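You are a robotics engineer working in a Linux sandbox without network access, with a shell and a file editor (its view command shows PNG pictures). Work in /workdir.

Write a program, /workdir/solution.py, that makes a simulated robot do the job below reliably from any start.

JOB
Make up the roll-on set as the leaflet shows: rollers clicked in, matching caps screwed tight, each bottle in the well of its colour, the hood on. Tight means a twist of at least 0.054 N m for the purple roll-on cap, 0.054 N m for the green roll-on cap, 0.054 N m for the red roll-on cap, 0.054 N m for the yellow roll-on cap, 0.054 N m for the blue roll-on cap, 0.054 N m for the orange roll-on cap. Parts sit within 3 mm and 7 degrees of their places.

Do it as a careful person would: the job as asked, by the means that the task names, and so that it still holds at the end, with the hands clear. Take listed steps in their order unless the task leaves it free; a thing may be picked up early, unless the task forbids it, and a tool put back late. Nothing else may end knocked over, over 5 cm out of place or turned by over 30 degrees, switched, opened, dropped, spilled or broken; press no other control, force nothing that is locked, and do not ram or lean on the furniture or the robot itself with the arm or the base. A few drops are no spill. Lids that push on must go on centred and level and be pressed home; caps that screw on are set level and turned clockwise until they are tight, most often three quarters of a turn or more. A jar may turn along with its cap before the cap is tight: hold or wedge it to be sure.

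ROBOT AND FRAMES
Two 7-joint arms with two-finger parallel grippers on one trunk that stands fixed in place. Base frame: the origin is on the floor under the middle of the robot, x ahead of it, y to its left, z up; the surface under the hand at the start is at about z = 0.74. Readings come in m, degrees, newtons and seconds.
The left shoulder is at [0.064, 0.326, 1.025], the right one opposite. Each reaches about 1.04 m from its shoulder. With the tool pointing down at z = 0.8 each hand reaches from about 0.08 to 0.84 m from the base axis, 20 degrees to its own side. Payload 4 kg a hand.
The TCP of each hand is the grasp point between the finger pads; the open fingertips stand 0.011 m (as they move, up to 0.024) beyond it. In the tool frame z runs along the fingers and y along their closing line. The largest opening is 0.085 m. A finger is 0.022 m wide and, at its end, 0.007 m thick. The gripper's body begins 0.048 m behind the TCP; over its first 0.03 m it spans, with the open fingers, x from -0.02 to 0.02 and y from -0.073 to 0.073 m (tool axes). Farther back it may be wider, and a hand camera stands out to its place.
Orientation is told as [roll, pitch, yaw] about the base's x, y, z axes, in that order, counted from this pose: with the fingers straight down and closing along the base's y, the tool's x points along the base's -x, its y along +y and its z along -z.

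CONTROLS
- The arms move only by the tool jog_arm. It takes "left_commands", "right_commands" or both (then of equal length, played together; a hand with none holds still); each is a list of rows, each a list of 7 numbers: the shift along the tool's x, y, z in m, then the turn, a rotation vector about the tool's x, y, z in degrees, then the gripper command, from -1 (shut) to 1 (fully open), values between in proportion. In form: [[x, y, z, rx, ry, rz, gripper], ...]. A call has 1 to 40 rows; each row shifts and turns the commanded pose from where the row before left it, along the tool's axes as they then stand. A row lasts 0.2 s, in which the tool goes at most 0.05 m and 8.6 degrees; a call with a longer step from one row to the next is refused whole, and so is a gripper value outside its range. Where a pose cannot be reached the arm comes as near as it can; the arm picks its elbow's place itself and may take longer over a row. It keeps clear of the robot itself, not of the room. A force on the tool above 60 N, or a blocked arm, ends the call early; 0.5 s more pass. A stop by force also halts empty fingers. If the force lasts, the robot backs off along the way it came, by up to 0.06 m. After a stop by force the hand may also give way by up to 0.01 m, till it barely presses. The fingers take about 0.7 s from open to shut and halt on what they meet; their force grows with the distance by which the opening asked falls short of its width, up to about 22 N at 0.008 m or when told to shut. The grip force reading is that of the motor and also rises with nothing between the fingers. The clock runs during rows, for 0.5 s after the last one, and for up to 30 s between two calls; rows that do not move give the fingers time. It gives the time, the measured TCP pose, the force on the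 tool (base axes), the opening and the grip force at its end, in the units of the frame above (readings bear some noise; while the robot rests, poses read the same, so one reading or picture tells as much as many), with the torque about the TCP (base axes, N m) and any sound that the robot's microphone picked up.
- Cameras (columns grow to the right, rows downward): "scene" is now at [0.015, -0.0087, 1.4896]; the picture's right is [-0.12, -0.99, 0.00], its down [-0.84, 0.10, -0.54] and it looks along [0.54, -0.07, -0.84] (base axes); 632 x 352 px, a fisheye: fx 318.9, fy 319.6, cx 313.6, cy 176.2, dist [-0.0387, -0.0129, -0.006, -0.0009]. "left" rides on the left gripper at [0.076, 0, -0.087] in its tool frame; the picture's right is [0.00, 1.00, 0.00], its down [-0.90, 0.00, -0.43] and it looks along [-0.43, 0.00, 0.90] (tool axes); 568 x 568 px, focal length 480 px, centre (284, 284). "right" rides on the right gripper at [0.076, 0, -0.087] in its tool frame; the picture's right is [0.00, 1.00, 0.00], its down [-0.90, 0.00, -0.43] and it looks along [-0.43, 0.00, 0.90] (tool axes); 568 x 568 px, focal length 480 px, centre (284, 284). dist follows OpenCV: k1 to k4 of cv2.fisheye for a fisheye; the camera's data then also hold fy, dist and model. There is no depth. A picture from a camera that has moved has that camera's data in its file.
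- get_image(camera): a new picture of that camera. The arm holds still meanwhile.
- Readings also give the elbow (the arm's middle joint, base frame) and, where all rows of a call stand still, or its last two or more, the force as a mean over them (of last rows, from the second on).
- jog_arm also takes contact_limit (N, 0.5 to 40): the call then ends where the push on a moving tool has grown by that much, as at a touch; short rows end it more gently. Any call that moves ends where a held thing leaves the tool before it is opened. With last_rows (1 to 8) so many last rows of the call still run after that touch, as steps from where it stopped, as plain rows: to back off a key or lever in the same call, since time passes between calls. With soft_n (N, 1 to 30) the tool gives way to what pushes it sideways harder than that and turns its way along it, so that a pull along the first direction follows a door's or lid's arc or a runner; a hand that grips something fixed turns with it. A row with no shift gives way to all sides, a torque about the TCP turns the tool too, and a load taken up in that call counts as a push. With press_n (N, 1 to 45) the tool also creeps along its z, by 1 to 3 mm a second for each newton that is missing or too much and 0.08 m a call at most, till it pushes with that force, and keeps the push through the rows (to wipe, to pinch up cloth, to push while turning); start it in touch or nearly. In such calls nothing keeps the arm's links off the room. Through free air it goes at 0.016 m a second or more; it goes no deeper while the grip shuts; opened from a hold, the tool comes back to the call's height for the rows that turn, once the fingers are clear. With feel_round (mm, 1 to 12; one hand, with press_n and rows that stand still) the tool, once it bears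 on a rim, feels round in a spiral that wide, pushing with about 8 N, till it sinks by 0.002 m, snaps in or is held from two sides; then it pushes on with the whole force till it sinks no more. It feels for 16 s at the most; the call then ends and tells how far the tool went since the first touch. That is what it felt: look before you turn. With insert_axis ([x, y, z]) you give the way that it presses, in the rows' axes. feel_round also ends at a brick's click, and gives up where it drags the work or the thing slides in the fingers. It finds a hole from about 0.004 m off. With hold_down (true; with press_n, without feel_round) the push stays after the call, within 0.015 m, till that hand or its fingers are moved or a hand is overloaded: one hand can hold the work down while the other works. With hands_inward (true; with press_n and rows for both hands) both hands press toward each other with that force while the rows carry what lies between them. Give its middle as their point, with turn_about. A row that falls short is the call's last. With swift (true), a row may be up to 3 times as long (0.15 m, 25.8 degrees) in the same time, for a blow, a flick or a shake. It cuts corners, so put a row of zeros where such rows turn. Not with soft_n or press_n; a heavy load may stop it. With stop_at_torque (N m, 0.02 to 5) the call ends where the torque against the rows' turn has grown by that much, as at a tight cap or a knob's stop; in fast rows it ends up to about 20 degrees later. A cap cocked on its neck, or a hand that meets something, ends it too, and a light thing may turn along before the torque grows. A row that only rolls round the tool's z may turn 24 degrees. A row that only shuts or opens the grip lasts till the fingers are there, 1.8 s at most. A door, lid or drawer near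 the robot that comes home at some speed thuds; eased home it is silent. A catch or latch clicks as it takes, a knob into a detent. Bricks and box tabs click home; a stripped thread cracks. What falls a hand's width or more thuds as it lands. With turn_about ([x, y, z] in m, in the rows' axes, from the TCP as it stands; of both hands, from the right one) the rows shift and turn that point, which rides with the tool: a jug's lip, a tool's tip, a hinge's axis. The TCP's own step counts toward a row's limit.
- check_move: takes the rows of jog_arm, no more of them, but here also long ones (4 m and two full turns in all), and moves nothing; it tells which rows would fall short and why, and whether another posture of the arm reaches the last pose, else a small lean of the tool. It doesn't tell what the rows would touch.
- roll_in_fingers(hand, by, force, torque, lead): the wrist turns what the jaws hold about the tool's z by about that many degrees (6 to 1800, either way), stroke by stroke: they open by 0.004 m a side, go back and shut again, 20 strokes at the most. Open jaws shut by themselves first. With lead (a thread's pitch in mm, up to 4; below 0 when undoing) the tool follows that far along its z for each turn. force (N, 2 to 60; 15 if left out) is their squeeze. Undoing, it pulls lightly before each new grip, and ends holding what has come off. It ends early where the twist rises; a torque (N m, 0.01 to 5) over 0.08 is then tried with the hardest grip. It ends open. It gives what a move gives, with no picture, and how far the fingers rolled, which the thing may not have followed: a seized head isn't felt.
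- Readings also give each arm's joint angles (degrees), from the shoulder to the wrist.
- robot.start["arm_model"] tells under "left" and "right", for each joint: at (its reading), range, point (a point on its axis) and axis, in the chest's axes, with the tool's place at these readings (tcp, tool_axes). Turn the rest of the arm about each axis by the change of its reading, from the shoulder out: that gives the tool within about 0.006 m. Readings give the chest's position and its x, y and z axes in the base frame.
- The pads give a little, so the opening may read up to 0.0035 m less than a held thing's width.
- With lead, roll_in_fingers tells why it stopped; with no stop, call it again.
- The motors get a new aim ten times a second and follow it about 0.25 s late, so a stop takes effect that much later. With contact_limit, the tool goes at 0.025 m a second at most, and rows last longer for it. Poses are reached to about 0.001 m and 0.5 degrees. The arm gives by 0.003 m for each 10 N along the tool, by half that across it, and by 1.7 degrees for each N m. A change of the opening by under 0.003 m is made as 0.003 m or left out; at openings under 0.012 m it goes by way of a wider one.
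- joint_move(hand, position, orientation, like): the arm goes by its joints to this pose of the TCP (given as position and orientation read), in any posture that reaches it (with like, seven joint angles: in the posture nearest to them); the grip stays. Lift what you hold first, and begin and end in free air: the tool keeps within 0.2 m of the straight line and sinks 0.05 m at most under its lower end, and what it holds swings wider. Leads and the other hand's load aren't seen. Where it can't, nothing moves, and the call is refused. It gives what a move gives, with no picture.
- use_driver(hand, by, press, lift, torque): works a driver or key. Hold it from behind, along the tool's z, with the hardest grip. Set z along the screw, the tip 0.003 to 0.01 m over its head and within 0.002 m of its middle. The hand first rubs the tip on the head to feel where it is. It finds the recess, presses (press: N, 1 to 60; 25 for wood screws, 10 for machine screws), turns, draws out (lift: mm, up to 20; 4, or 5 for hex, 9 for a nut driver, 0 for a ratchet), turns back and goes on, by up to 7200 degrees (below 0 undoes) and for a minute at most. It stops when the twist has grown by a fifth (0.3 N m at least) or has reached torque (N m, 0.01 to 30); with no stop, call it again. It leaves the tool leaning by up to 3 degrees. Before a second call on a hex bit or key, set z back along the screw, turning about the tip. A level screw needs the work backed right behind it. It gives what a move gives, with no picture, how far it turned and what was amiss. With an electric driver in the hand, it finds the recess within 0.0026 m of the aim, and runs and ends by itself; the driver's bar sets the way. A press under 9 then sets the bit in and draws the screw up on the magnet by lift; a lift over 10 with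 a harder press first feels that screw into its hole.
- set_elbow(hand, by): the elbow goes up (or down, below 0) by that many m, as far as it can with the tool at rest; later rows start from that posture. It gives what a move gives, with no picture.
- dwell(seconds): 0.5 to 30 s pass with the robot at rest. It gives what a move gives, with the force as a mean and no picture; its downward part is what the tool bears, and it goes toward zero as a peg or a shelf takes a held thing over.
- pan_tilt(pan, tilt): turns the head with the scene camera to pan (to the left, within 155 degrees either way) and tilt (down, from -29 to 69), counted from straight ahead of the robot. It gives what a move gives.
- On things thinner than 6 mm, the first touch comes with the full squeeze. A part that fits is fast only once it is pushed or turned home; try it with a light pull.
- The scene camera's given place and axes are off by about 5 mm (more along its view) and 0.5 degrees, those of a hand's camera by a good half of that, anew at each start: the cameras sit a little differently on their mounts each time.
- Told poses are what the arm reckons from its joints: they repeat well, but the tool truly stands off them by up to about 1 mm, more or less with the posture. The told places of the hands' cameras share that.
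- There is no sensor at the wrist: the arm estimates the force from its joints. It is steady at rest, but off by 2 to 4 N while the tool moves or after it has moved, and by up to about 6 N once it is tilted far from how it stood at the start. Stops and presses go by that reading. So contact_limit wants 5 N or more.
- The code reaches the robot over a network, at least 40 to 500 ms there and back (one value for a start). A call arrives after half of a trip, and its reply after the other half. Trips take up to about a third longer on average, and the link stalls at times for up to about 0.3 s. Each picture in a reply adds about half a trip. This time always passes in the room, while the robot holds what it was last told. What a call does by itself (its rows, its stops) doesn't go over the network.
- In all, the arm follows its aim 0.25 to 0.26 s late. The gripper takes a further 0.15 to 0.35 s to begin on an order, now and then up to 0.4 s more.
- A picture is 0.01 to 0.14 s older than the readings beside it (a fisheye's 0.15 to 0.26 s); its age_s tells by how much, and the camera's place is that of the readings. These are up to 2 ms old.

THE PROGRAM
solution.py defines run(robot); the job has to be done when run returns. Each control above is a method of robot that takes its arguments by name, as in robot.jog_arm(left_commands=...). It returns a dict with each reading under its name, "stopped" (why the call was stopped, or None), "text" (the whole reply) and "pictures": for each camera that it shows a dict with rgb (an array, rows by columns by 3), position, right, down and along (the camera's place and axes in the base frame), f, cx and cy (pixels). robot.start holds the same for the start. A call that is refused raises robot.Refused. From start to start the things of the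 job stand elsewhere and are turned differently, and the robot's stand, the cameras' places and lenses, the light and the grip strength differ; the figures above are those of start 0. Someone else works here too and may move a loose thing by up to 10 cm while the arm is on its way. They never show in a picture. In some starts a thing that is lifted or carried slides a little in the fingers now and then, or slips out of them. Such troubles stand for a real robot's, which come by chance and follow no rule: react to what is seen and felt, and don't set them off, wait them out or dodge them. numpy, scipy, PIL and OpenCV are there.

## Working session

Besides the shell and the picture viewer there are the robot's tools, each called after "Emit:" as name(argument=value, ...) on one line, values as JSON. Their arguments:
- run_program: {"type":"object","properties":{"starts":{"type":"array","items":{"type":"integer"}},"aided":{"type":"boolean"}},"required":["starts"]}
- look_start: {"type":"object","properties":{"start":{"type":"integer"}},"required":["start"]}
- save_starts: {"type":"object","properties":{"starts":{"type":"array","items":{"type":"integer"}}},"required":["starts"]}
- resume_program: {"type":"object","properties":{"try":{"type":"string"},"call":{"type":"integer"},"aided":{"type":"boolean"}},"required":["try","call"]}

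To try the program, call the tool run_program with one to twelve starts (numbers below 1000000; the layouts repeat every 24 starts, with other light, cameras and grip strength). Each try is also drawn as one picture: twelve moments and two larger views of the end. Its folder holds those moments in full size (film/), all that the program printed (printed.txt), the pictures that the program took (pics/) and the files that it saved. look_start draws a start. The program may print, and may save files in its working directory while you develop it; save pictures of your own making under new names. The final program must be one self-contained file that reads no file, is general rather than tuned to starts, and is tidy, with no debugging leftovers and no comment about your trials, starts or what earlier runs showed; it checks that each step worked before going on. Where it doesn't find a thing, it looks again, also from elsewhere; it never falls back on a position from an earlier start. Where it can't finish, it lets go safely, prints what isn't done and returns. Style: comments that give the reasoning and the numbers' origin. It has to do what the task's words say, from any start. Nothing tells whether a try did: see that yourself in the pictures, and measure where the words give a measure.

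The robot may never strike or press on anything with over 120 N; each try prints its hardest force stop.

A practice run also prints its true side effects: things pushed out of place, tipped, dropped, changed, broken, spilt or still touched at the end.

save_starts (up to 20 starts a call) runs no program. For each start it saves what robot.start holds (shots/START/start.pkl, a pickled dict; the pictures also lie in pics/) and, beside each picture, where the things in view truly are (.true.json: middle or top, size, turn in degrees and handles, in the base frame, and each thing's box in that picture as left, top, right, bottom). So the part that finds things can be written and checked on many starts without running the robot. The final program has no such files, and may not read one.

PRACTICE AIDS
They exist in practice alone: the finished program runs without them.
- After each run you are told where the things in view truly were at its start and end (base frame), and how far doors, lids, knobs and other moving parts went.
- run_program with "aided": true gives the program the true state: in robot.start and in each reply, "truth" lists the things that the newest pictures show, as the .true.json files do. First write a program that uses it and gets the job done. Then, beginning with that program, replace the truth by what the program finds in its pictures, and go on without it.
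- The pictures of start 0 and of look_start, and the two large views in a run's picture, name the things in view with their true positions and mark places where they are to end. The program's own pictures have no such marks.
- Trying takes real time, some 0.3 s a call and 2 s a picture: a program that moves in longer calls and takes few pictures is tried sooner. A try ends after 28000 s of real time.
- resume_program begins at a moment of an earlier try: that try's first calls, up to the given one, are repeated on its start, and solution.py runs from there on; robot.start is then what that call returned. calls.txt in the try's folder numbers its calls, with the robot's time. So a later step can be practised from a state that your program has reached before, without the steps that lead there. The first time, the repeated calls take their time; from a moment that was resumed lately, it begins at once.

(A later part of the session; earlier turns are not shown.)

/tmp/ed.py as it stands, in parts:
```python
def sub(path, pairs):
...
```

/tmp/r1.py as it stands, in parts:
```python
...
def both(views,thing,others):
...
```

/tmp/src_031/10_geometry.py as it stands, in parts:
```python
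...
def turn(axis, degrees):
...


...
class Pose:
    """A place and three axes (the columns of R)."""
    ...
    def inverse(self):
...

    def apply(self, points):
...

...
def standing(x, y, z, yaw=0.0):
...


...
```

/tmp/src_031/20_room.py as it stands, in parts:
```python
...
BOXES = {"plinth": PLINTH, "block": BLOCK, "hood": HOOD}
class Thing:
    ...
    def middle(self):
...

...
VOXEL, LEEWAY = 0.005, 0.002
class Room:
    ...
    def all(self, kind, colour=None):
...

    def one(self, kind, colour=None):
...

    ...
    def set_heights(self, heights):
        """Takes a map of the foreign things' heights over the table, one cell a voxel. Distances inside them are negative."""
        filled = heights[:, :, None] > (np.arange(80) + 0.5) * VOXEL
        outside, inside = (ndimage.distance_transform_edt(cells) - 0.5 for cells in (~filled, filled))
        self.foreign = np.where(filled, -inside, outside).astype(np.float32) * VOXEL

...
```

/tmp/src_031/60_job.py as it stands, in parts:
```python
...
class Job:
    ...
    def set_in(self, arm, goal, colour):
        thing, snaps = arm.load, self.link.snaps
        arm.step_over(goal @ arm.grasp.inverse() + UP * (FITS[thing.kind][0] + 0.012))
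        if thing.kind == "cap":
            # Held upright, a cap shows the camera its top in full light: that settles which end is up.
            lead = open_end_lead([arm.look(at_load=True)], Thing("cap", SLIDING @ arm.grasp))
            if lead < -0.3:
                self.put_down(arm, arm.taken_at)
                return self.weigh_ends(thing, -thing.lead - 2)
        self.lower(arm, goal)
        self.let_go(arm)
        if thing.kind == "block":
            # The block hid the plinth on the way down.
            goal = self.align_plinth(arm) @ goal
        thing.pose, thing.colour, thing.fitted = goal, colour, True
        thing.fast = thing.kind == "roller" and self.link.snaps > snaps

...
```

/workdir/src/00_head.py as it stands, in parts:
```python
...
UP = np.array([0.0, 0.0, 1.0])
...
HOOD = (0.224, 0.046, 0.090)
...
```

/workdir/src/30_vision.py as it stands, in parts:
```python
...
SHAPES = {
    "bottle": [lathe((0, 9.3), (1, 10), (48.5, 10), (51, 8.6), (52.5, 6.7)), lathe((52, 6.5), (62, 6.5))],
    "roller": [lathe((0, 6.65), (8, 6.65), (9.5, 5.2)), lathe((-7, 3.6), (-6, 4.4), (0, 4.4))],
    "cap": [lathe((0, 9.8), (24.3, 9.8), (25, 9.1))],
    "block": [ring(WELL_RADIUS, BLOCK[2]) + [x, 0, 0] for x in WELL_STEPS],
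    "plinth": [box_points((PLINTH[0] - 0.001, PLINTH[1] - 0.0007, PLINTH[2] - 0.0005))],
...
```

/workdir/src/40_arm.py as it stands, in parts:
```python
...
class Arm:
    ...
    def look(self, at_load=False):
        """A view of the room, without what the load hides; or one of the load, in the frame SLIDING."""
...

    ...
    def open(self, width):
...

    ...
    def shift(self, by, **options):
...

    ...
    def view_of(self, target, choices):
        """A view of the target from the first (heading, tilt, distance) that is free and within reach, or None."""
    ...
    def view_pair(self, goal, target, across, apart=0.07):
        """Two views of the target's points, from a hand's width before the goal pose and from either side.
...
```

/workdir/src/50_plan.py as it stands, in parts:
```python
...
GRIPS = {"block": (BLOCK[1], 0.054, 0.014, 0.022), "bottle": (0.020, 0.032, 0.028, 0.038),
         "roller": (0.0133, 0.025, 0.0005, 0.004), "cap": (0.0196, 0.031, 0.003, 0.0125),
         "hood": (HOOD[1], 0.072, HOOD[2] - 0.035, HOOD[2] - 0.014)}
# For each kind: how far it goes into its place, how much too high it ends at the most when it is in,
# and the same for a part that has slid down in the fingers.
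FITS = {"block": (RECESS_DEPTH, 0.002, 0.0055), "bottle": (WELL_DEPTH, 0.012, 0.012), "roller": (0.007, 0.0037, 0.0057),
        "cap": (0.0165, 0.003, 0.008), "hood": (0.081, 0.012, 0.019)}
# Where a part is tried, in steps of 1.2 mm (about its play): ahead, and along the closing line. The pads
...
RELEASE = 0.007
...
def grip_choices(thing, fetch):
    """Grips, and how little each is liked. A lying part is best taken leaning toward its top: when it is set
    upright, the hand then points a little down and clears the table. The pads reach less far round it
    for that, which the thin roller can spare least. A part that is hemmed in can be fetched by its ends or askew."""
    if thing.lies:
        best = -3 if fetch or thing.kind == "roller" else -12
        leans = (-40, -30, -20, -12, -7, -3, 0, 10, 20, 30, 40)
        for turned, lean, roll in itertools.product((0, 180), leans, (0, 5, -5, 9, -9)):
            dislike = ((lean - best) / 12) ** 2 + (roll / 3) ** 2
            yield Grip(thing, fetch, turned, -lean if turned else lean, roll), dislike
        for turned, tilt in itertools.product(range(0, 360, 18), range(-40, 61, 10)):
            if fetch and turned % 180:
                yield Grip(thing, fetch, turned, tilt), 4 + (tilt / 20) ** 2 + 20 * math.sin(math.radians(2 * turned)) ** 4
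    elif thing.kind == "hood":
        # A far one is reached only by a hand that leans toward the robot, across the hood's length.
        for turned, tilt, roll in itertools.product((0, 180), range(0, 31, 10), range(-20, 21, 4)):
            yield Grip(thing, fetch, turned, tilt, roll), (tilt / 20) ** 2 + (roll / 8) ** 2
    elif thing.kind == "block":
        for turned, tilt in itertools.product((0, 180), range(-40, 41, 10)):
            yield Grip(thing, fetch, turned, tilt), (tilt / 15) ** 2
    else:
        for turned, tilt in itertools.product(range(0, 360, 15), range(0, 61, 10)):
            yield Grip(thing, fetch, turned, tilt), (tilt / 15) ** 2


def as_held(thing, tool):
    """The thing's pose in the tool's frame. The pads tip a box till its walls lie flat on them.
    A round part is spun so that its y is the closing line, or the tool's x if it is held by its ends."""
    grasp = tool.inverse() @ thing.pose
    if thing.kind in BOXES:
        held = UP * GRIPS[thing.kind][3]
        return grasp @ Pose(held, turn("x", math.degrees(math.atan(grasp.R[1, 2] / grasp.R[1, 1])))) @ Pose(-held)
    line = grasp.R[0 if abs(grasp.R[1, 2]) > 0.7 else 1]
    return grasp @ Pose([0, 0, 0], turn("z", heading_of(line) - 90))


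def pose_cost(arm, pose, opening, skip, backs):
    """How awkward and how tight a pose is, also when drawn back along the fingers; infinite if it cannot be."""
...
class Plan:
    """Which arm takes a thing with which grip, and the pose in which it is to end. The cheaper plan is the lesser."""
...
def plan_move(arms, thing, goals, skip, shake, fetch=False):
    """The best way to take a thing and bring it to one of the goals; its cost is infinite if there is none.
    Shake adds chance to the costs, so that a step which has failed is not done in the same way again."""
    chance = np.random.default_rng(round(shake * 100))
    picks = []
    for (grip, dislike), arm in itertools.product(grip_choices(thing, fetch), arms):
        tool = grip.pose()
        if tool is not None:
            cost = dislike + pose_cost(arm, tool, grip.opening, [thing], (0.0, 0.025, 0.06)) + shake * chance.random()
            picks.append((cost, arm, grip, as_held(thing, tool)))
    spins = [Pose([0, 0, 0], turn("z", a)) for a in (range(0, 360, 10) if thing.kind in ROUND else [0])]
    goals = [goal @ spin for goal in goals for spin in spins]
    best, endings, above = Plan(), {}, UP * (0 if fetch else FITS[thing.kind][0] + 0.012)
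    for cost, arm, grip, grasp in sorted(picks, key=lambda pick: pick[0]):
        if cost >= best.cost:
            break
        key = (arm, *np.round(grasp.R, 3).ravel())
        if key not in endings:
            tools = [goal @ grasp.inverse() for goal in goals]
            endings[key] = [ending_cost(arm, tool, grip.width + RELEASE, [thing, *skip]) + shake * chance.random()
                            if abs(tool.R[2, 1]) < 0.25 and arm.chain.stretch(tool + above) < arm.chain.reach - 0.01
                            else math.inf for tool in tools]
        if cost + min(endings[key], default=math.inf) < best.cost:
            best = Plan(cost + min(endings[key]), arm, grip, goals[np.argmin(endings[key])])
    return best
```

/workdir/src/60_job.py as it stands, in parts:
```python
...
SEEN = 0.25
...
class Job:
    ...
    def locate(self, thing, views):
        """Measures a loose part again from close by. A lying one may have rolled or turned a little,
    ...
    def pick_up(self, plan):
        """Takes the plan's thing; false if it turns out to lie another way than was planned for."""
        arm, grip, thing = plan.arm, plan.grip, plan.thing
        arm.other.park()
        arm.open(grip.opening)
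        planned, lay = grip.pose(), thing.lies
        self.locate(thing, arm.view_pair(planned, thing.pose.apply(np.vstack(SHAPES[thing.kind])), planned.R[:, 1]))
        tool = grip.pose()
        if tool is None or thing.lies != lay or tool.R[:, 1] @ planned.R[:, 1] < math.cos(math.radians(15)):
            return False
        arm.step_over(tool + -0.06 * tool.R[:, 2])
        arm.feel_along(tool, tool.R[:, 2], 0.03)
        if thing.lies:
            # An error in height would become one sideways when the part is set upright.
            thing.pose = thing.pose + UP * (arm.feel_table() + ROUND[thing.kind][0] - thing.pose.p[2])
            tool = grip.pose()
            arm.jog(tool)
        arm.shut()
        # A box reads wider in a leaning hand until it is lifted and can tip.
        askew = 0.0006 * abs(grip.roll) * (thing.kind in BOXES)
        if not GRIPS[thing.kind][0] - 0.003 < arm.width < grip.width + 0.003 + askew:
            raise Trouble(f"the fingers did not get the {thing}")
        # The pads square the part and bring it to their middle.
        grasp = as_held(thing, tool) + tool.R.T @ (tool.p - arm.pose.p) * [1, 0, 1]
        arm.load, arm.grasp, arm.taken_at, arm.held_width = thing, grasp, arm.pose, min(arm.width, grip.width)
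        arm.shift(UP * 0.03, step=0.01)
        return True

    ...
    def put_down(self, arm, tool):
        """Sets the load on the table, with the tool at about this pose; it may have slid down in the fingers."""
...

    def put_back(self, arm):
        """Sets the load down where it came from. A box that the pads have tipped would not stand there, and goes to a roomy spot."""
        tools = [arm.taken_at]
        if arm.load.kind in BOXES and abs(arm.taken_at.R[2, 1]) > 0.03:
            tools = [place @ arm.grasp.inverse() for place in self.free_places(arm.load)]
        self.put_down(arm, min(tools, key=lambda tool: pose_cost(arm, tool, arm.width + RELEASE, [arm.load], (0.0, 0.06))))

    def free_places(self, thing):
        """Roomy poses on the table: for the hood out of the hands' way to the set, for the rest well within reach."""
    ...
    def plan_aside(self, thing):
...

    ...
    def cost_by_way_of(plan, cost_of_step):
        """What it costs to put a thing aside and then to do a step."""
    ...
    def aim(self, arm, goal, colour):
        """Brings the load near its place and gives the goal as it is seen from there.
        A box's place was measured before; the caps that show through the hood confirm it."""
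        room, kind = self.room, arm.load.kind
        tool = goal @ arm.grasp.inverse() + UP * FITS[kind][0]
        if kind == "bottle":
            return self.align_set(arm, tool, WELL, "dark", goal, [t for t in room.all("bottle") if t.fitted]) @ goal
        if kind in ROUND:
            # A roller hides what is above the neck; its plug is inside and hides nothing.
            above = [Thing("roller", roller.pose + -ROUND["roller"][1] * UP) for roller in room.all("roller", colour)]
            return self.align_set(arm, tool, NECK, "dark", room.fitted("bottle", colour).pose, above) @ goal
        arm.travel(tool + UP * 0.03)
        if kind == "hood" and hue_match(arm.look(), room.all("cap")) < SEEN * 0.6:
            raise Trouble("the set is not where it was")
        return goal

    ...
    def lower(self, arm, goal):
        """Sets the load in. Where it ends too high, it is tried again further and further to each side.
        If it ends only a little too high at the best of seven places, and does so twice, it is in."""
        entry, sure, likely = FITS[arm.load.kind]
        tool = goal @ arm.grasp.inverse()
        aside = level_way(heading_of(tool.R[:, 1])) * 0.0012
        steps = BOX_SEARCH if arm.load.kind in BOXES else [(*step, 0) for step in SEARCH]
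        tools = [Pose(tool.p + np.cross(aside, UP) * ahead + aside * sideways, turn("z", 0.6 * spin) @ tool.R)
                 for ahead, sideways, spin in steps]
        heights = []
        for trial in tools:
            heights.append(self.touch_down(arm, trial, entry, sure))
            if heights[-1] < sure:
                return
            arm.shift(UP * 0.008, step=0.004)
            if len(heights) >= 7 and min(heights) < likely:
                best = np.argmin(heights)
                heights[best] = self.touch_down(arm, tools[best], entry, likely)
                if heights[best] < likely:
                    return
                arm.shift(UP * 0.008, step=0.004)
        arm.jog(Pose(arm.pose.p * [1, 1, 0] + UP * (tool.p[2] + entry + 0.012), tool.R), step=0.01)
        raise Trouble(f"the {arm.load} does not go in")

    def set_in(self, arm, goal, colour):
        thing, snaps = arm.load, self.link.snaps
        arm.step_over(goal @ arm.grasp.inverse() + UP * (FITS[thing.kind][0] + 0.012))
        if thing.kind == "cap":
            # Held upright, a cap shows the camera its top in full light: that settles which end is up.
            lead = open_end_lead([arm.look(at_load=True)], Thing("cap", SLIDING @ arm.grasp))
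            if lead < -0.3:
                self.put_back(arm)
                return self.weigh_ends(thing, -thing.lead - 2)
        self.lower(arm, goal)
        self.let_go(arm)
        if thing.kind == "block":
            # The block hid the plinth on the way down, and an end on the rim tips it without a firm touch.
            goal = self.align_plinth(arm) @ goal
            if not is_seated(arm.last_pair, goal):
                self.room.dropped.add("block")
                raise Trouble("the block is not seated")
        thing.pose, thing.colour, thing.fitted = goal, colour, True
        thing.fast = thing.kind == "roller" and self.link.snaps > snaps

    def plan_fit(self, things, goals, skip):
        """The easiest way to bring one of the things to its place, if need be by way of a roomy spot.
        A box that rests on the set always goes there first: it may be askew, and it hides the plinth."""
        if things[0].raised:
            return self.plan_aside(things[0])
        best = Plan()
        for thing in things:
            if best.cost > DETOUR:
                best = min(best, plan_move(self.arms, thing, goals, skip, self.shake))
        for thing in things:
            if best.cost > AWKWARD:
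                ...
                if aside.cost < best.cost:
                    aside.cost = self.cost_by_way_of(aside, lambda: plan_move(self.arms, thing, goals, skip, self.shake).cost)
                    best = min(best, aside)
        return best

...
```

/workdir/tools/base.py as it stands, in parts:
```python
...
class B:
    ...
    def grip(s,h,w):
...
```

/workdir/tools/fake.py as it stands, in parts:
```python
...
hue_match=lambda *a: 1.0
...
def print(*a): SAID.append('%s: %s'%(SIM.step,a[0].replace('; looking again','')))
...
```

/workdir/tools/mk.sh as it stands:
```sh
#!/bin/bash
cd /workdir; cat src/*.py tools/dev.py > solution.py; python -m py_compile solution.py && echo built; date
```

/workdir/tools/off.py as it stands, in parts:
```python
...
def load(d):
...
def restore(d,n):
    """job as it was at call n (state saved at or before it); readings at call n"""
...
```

View /tmp/m.png

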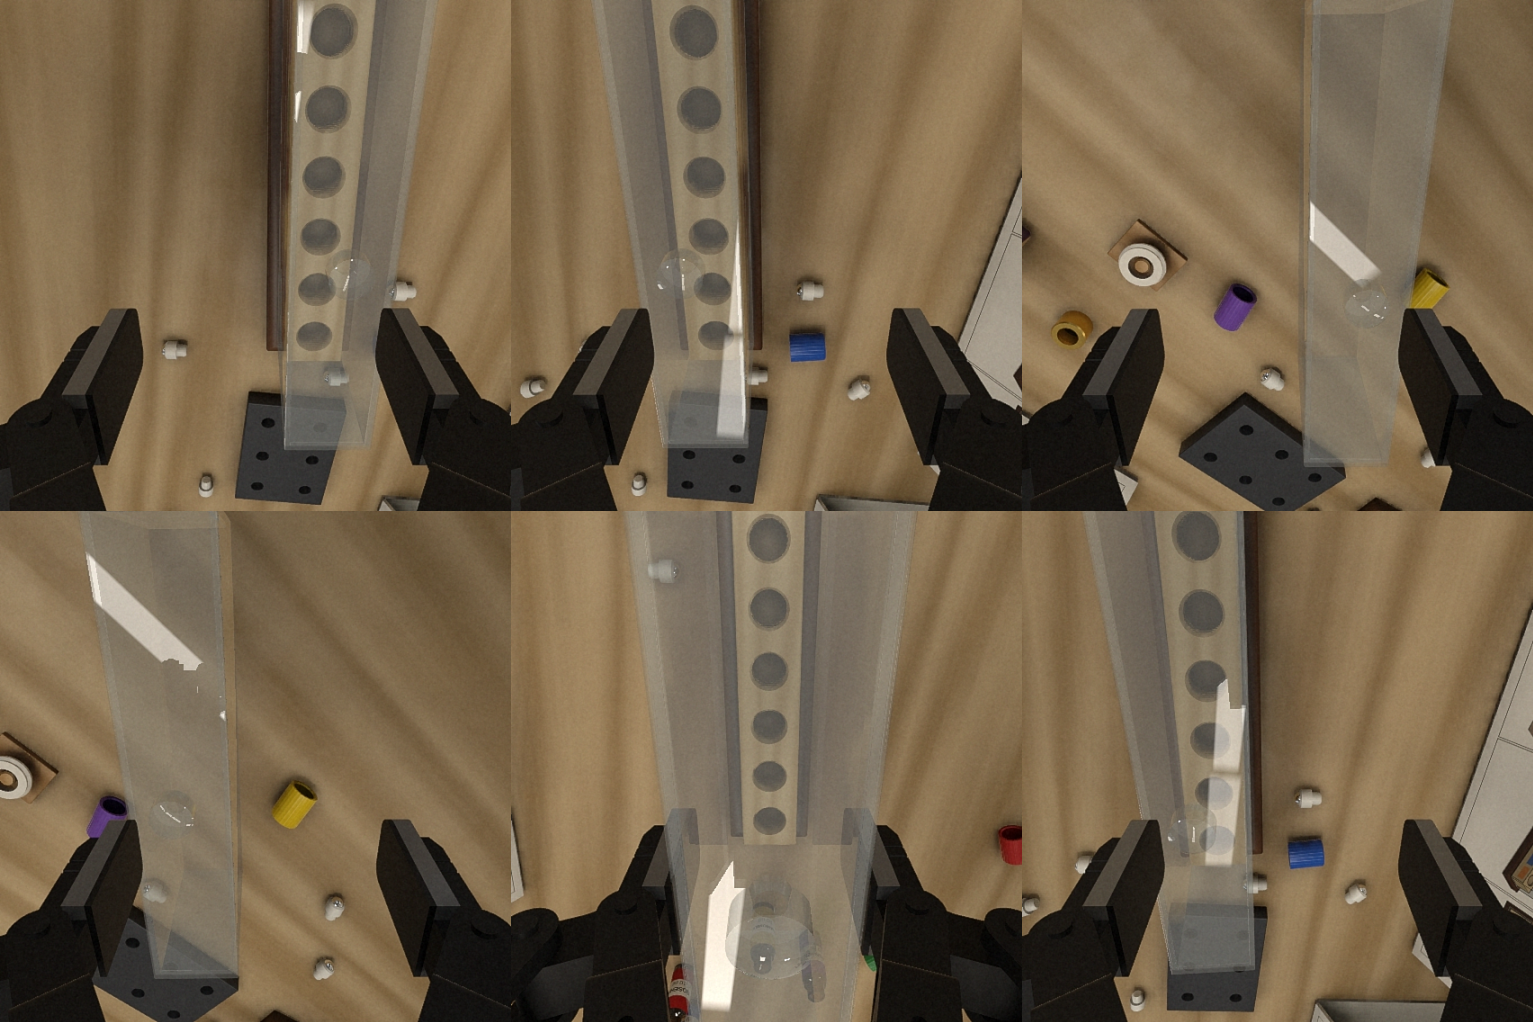

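```bash
cd /workdir; cp -r src /tmp/src_032; cat /tmp/ed.py; cat > /tmp/e1.py <<'E'
exec(open('/tmp/ed.py').read())
def rep(path,a,b):
    s=open(path).read(); assert s.count(a)==1,(path,a,s.count(a)); open(path,'w').write(s.replace(a,b))
P='/workdir/src/50_plan.py'; J='/workdir/src/60_job.py'
rep(P,'''        # A far one is reached only by a hand that leans toward the robot, across the hood's length.
        for turned, tilt, roll in itertools.product((0, 180), range(0, 31, 10), range(-20, 21, 4)):
''','''        # A far one is reached only by a hand that leans toward the robot, across the hood's length.
        # The pads then tip it by an unknown part of that lean, which will do for fetching it but not for fitting it.
        for turned, tilt, roll in itertools.product((0, 180), range(0, 31, 10), range(-20, 21, 4) if fetch else [0]):
''')
rep(P,'''    """The thing's pose in the tool's frame. The pads tip a box till its walls lie flat on them.
    A round part is spun so that its y is the closing line, or the tool's x if it is held by its ends."""
    grasp = tool.inverse() @ thing.pose
    if thing.kind in BOXES:
        held = UP * GRIPS[thing.kind][3]
        return grasp @ Pose(held, turn("x", math.degrees(math.atan(grasp.R[1, 2] / grasp.R[1, 1])))) @ Pose(-held)
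''','''    """The thing's pose in the tool's frame.
    A round part is spun so that its y is the closing line, or the tool's x if it is held by its ends."""
    grasp = tool.inverse() @ thing.pose
    if thing.kind in BOXES:
        return grasp
''')
rep(P,'''    best, endings, above = Plan(), {}, UP * (0 if fetch else FITS[thing.kind][0] + 0.012)
''','''    best, endings, above = Plan(), {}, UP * (0 if fetch else FITS[thing.kind][0] + 0.012)
    # The closing line may end up to 15 degrees off level, or for the hood as far as it began.
    slope = 0.35 if thing.kind == "hood" else 0.25
''')
rep(P,"if abs(tool.R[2, 1]) < 0.25 and arm","if abs(tool.R[2, 1]) < slope and arm")
rep(P,'''# and the same for a part that has slid down in the fingers.
''','''# and the same for a part that has slid down in the fingers. A hood with one end on the block is 11.5 mm too high.
''')
rep(P,'"hood": (0.081, 0.012, 0.019)}','"hood": (0.081, 0.008, 0.0095)}')
rep(J,'''    def put_back(self, arm):
        """Sets the load down where it came from. A box that the pads have tipped would not stand there, and goes to a roomy spot."""
        tools = [arm.taken_at]
        if arm.load.kind in BOXES and abs(arm.taken_at.R[2, 1]) > 0.03:
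            tools = [place @ arm.grasp.inverse() for place in self.free_places(arm.load)]
        self.put_down(arm, min(tools, key=lambda tool: pose_cost(arm, tool, arm.width + RELEASE, [arm.load], (0.0, 0.06))))

''','')
s=open(J).read(); s=s.replace("self.put_back(arm)","self.put_down(arm, arm.taken_at)"); open(J,'w').write(s)
rep(J,'''        planned, lay = grip.pose(), thing.lies
        self.locate(thing, arm.view_pair(planned, thing.pose.apply(np.vstack(SHAPES[thing.kind])), planned.R[:, 1]))
''','''        planned, lay, views = grip.pose(), thing.lies, []
        if thing.kind == "hood":
            # Lengthwise the camera sees only one of its faint ends; from across it sees both.
            choices = [(thing.pose.yaw + side, tilt, 0.26) for tilt in (25, 35, 15, 45, 55) for side in (90, 270)]
            views.append(arm.view_of(thing.pose.apply(UP * HOOD[2]), choices))
        views += arm.view_pair(planned, thing.pose.apply(np.vstack(SHAPES[thing.kind])), planned.R[:, 1])
        self.locate(thing, [view for view in views if view])
''')
rep(J,"        # A box reads wider in a leaning hand until it is lifted and can tip.\n","        # A box reads wider in a hand that leans across it.\n")
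rep(J,"        # The pads square the part and bring it to their middle.\n","        # The pads bring the part to their middle.\n")
rep(J,'''            if heights[-1] < sure:
                return
            arm.shift(UP * 0.008, step=0.004)
''','''            if heights[-1] < sure:
                return
            if heights[-1] > 0.035:
                # The hood has met the caps: it is further off than a few steps.
                break
            arm.shift(UP * 0.008, step=0.004)
''')
E
python /tmp/e1.py; awk 'length>125{print FILENAME": "FNR": "length}' src/*.py
cat > /tmp/p11.py <<'E'
exec(open('/workdir/tools/off.py').read())
import re
def readlog(d):
    with open(f'/workdir/runs/{d}/log.pkl','rb') as f: return [pickle.load(f)]
def chain(job,h):
    out=[]
    for _ in range(4):
        seat=job.seat('hood',None); p=job.plan_fit([h],[seat,seat@standing(0,0,0,180)],[t for t in job.room.things if t.fitted])
        out.append((tuple(np.round(h.pose.p[:2],2).tolist()),round(h.pose.yaw),round(p.cost,1),p.grip and (p.arm.name[0],p.grip.tilt,p.grip.roll)))
        if p.cost==math.inf or not p.aside: break
        h.pose=p.goal
    return out
for d in sys.argv[1:]:
    txt=open(f'/workdir/runs/{d}/notes.txt').read()
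    n0=int(re.search(r'fit bottle \w+  \(call (\d+)',txt).group(1)); n=int(re.search(r'fit hood \w+  \(call (\d+)',txt).group(1))
    job=restore(d,n0); job.room.set_heights((job.room.foreign<0).sum(2)*VOXEL); first=job.room.one('hood').pose; p=job.plan_aside(job.room.one('hood'))
    job=restore(d,n); room=job.room; h=room.one('hood'); room.set_heights((room.foreign<0).sum(2)*VOXEL); last=h.pose
    print(d,'set',np.round(room.one('plinth').pose.p[:2],2),'aside cost',round(p.cost,1))
    for pose in [first]+([p.goal] if p.goal else [])+([last] if np.linalg.norm(last.p-first.p)>.02 else []):
        h.pose=pose; print('   ',chain(job,h),flush=True)
E
grep -l 'fit hood' runs/0{2[0-9],3[01]}*/notes.txt | cut -d/ -f2 | tr '\n' ' '
```

```text
def sub(path, pairs):
    path='/workdir/'+path; s=open(path).read()
    for a,b in pairs:
        assert s.count(a)==1, (path,a,s.count(a))
        s=s.replace(a,b)
    open(path,'w').write(s)
def between(path, a, b, new):
    path='/workdir/'+path; s=open(path).read(); i=s.index(a); j=s.index(b,i+1) if b else len(s)
    open(path,'w').write(s[:i]+new+s[j:])
src/20_room.py: 100: 126
src/60_job.py: 413: 126
022_start11 022_start2 022_start3 022_start4 022_start9 023_start0 023_start6 023_start8 026_start12 026_start13 026_start14 026_start15 026_start16 027_start1 027_start15 027_start18 027_start19 027_start20 028_start17 028_start21 028_start23 028_start26 030_start51 030_start52 030_start55 030_start57 030_start59 031_start45 031_start46 031_start50 031_start53 031_start58 
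```

```bash
cd /workdir; export OMP_NUM_THREADS=1; (timeout 500 python /tmp/p11.py 022_start11 022_start2 022_start3 022_start4 022_start9 023_start0 023_start6 023_start8 026_start12 026_start13 026_start14 026_start15 > /tmp/a.txt 2>&1 &  timeout 500 python /tmp/p11.py 026_start16 027_start1 027_start18 027_start19 027_start20 028_start17 028_start21 028_start23 030_start55 031_start46 031_start53 031_start58 > /tmp/b.txt 2>&1; wait); cat /tmp/a.txt /tmp/b.txt
```

```text
022_start11 set [ 0.67 -0.12] aside cost 0.6
    [((0.76, -0.14), -86, np.float64(3.0), ('r', 20, 0))]
    [((0.44, -0.44), 45, np.float64(0.0), ('r', 0, 0))]
022_start2 set [ 0.68 -0.04] aside cost 1.3
    [((0.76, -0.05), -101, np.float64(2.0), ('r', 20, 0))]
    [((0.4, -0.4), 45, np.float64(0.0), ('r', 0, 0))]
022_start3 set [ 0.65 -0.08] aside cost 0.7
    [((0.75, -0.08), -93, np.float64(2.0), ('r', 20, 0))]
    [((0.44, -0.44), 45, np.float64(0.0), ('r', 0, 0))]
022_start4 set [ 0.61 -0.09] aside cost 0.5
    [((0.74, -0.09), -87, np.float64(1.0), ('r', 10, 0))]
    [((0.4, -0.44), 90, np.float64(0.0), ('r', 0, 0))]
    [((0.4, 0.24), 0, np.float64(0.0), ('r', 0, 0))]
022_start9 set [ 0.63 -0.16] aside cost 0.0
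    [((0.41, -0.25), -87, np.float64(0.0), ('r', 0, 0))]
    [((0.36, 0.16), 90, np.float64(0.0), ('r', 0, 0))]
    [((0.36, 0.16), -90, np.float64(0.0), ('r', 0, 0))]
023_start0 set [0.64 0.03] aside cost 1.5
    [((0.75, 0.01), -94, np.float64(4.4), ('r', 30, 0))]
    [((0.72, 0.36), 0, np.float64(0.0), ('l', 0, 0))]
    [((0.68, 0.32), -45, np.float64(0.0), ('l', 0, 0))]
023_start6 set [ 0.73 -0.07] aside cost 7.7
    [((0.83, -0.12), -88, np.float64(13.7), ('r', 10, -16)), ((0.52, -0.4), 45, np.float64(2.0), ('r', 20, 0))]
    [((0.44, -0.44), 45, np.float64(2.0), ('r', 20, 0))]
023_start8 set [0.69 0.02] aside cost 4.2
    [((0.78, -0.01), -87, np.float64(8.9), ('l', 30, 8)), ((0.72, 0.36), 0, np.float64(0.5), ('l', 10, 0))]
    [((0.4, -0.44), 0, np.float64(2.1), ('r', 20, 0))]
    [((0.4, -0.44), 0, np.float64(2.0), ('r', 20, 0))]
026_start12 set [ 0.67 -0.07] aside cost 1.5
    [((0.76, -0.07), -94, np.float64(3.2), ('r', 20, 0))]
    [((0.48, -0.4), 180, np.float64(0.0), ('r', 0, 0))]
    [((0.44, -0.44), -135, np.float64(0.0), ('r', 0, 0))]
026_start13 set [ 0.68 -0.08] aside cost 2.5
    [((0.79, -0.11), -89, np.float64(6.8), ('r', 10, -8)), ((0.44, -0.32), 0, np.float64(0.0), ('r', 0, 0))]
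    [((0.4, -0.44), 45, np.float64(0.0), ('r', 0, 0))]
026_start14 set [ 0.62 -0.08] aside cost 0.0
    [((0.72, -0.08), -93, np.float64(0.0), ('r', 0, 0))]
    [((0.4, -0.4), 45, np.float64(0.0), ('r', 0, 0))]
026_start15 set [ 0.71 -0.07] aside cost 5.6
    [((0.82, -0.09), -90, np.float64(10.3), ('r', 20, -12)), ((0.56, 0.2), 180, np.float64(0.5), ('r', 10, 0))]
    [((0.48, 0.2), 0, np.float64(0.5), ('r', 10, 0))]
    [((0.82, -0.12), -86, np.float64(9.6), ('r', 10, -12)), ((0.52, -0.4), 45, np.float64(0.5), ('r', 10, 0))]
026_start16 set [0.63 0.01] aside cost 1.0
    [((0.75, 0.03), -89, np.float64(2.4), ('l', 20, 0))]
    [((0.6, 0.36), 0, np.float64(0.0), ('l', 0, 0))]
027_start1 set [ 0.7  -0.08] aside cost 4.3
    [((0.79, -0.02), -90, np.float64(10.5), ('r', 30, -8)), ((0.64, 0.2), 180, np.float64(2.2), ('r', 20, 0))]
    [((0.4, 0.28), 180, np.float64(0.0), ('r', 0, 0))]
    [((0.64, 0.24), 135, np.float64(4.5), ('l', 30, 0))]
027_start18 set [ 0.62 -0.  ] aside cost 1.5
    [((0.75, -0.01), -88, np.float64(4.4), ('l', 30, 0))]
    [((0.64, 0.32), 0, np.float64(0.0), ('l', 0, 0))]
027_start19 set [0.63 0.01] aside cost 0.4
    [((0.72, -0.02), -100, np.float64(0.5), ('r', 10, 0))]
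    [((0.4, -0.4), -45, np.float64(0.0), ('r', 0, 0))]
027_start20 set [ 0.62 -0.03] aside cost 1.7
    [((0.76, -0.05), -88, np.float64(4.7), ('r', 30, 0))]
    [((0.4, 0.32), 180, np.float64(0.0), ('l', 0, 0))]
028_start17 set [ 0.68 -0.13] aside cost 2.6
    [((0.79, -0.13), -85, np.float64(6.8), ('r', 10, -8)), ((0.56, 0.12), 0, np.float64(0.0), ('r', 0, 0))]
    [((0.4, -0.44), 45, np.float64(0.0), ('r', 0, 0))]
    [((0.52, 0.12), 180, np.float64(0.0), ('r', 0, 0))]
028_start21 set [ 0.61 -0.11] aside cost 0.0
    [((0.71, -0.09), -99, np.float64(0.0), ('r', 0, 0))]
    [((0.4, 0.24), 0, np.float64(0.0), ('r', 0, 0))]
028_start23 set [ 0.66 -0.09] aside cost 4.4
    [((0.8, -0.08), -92, np.float64(8.1), ('r', 20, -8)), ((0.6, 0.16), 180, np.float64(0.5), ('r', 10, 0))]
    [((0.48, -0.44), 45, np.float64(0.0), ('r', 0, 0))]
030_start55 set [0.63 0.02] aside cost 0.8
    [((0.75, 0.06), -88, np.float64(2.1), ('l', 20, 0))]
    [((0.36, 0.32), 135, np.float64(0.5), ('r', 10, 0))]
    [((0.56, 0.32), -45, np.float64(0.0), ('l', 0, 0))]
031_start46 set [ 0.68 -0.04] aside cost 4.5
    [((0.79, -0.0), -87, np.float64(8.8), ('l', 30, 8)), ((0.72, 0.32), 0, np.float64(0.5), ('l', 10, 0))]
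    [((0.4, 0.28), 180, np.float64(0.0), ('r', 0, 0))]
031_start53 set [0.63 0.  ] aside cost 1.1
    [((0.74, -0.02), -81, np.float64(2.0), ('l', 20, 0))]
    [((0.36, 0.32), -135, np.float64(0.5), ('r', 10, 0))]
031_start58 set [ 0.63 -0.09] aside cost 4.1
    [((0.74, -0.09), -90, np.float64(0.5), ('r', 10, 0))]
    [((0.4, -0.36), 0, np.float64(0.0), ('r', 0, 0))]
```

```bash
cd /workdir; export OMP_NUM_THREADS=1; cat > /tmp/e2.py <<'E'
exec(open('/tmp/ed.py').read())
sub('src/60_job.py',[('''        if kind == "hood" and hue_match(arm.look(), room.all("cap")) < SEEN * 0.6:
''','''        # Glare on the hood may hide some of them, so less is asked after each failure.
        if kind == "hood" and hue_match(arm.look(), room.all("cap")) < SEEN * 0.6 - 0.03 * self.shake:
'''),('''                    aside.cost = self.cost_by_way_of(aside, lambda: plan_move(self.arms, thing, goals, skip, self.shake).cost)
''','''                    aside.cost = self.cost_by_way_of(aside, lambda: direct(thing).cost)
'''),('''        if things[0].raised:
            return self.plan_aside(things[0])
        best = Plan()
''','''        def direct(thing):
            return plan_move(self.arms, thing, goals, skip, self.shake)

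        if things[0].raised:
            return self.plan_aside(things[0])
        best = Plan()
'''),('best = min(best, plan_move(self.arms, thing, goals, skip, self.shake))','best = min(best, direct(thing))')])
sub('src/20_room.py',[('"""Takes a map of the foreign things\' heights over the table, one cell a voxel. Distances inside them are negative."""','"""Takes a map of the foreign things\' heights, one cell a voxel. Distances inside them are negative."""')])
E
python /tmp/e2.py; grep -n -E 'hue_match|is_seated|Job\.[a-z_]+ *=|Arm\.[a-z_]+ *=' tools/fake.py | cut -c1-200; tail -25 tools/fake.py
```

```text
4:hue_match=lambda *a: 1.0
85:View=DV; Arm.look=lambda s,at_load=False: DV(); Arm.picture=lambda s: 0; calibrate=lambda c,s: 0; Camera.blind0=Camera.blind
86:Arm.feel_table=lambda s: TABLE
    k,seed=(list(map(int,arg.split(':')))+[0])[:2]; things,foreign,table,start=ROOMS[k]
    SIM=Sim(start); job=SIM.job=Dry(SIM); job.sim=SIM; job.moves=[]; job.worst=(0,''); room=job.room; room.table=table; room.set_heights((foreign<0).sum(2)*VOXEL); SAID.clear()
    room.things+=[Thing(kind,Pose(p,R),c) for kind,c,p,R in things]
    for kind,c in [(a,b) for a in ('bottle','cap') for b in COLOURS if not room.one(a,b)]+[('roller',None)]*(6-len(room.all('roller'))):
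        t=Thing(kind,standing(0,0,TABLE),c); t.pose=Job.free_places(job,t)[0]; room.things.append(t)
    pl=room.one('plinth')
    if pl.pose.R[1,0]>0: pl.pose=pl.pose@standing(0,0,0,180)
    if 0<seed<100: scatter(room,np.random.default_rng(seed*100+k))
    if seed>=100:
        rng=np.random.default_rng(seed*100+k)
        for t in room.things:
            if t.kind!='plinth' and rng.random()<(0.5 if t.kind in ROUND else 0.3):
                p0=t.pose
                for _ in range(200):
                    t.pose=p0+level_way(rng.uniform(0,360))*rng.uniform(0.03,0.1); pts=t.pose.apply(t.points() if t.kind in ROUND else box_points(BOXES[t.kind],0.012))
                    if room.clearance(pts,[t])>0.015 and room.on_table(pts+[-0.02,0,0]): break
                else: t.pose=p0
    t0=time.process_time(); job.first={str(t):t.middle for t in room.things}
    try: job.work()
    except Exception: _print(traceback.format_exc()[-600:])
    _print(arg,'set(%.2f,%.2f)'%tuple(pl.pose.p[:2]),'OK' if not job.open_steps() else 'FAIL','%.0fs'%(time.process_time()-t0),SIM.n,[(str(t),np.round(t.middle[:2],2).tolist()) for t in room.things if not t.fitted and job.open_steps() and t.kind==job.open_steps()[0][1] and t.colour in (None,job.open_steps()[0][2])] or '','aside:',''.join(job.moves),'worst',float(job.worst[0]),job.worst[1],'| arms %.3f %s'%SIM.gap,dict(list(SIM.warn.items())[:3]) or '',list(dict.fromkeys(x for x in SAID if 'not done' not in x))[:3] or '',flush=True)
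    return job
ROOMS={k:pickle.load(open('/tmp/room%d.pkl'%k,'rb')) for k in range(12) if os.path.exists('/tmp/room%d.pkl'%k)}
if __name__=='__main__':
    for a in sys.argv[1:]: dry(a)
```

```bash
cd /workdir; export OMP_NUM_THREADS=1; sed -i '4s/.*/hue_match=lambda *a: 1.0; is_seated=lambda *a: True/' tools/fake.py; (timeout 400 python tools/fake.py 6 1 > /tmp/a.txt 2>&1 & timeout 400 python tools/fake.py 8 9 > /tmp/b.txt 2>&1; wait); cat /tmp/a.txt /tmp/b.txt | cut -c1-400
```

```text
6 set(0.73,-0.07) OK 45s 1034  aside: roller>hood> worst 13.9 fit hood None | arms 0.027 tighten purple  
1 set(0.70,-0.07) OK 51s 1063  aside: hood>orange ca> worst 8.1 fit cap orange | arms 0.028 tighten purple  
8 set(0.69,0.02) OK 49s 1054  aside: hood>roller> worst 5.3 fit roller orange | arms 0.028 tighten yellow  
9 set(0.63,-0.16) OK 79s 1068  aside: hood>roller>roller> worst 7.4 fit roller orange | arms 0.029 tighten purple {'unreach fit cap yellow step_over': 1} 
```

```bash
cd /workdir; bash tools/mk.sh; cp -r src /tmp/src_033; df -h /workdir | tail -1; du -sh runs
```

```text
built
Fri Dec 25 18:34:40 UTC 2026
/dev/vda        252G   27G   55G  33% /
22G	runs
```

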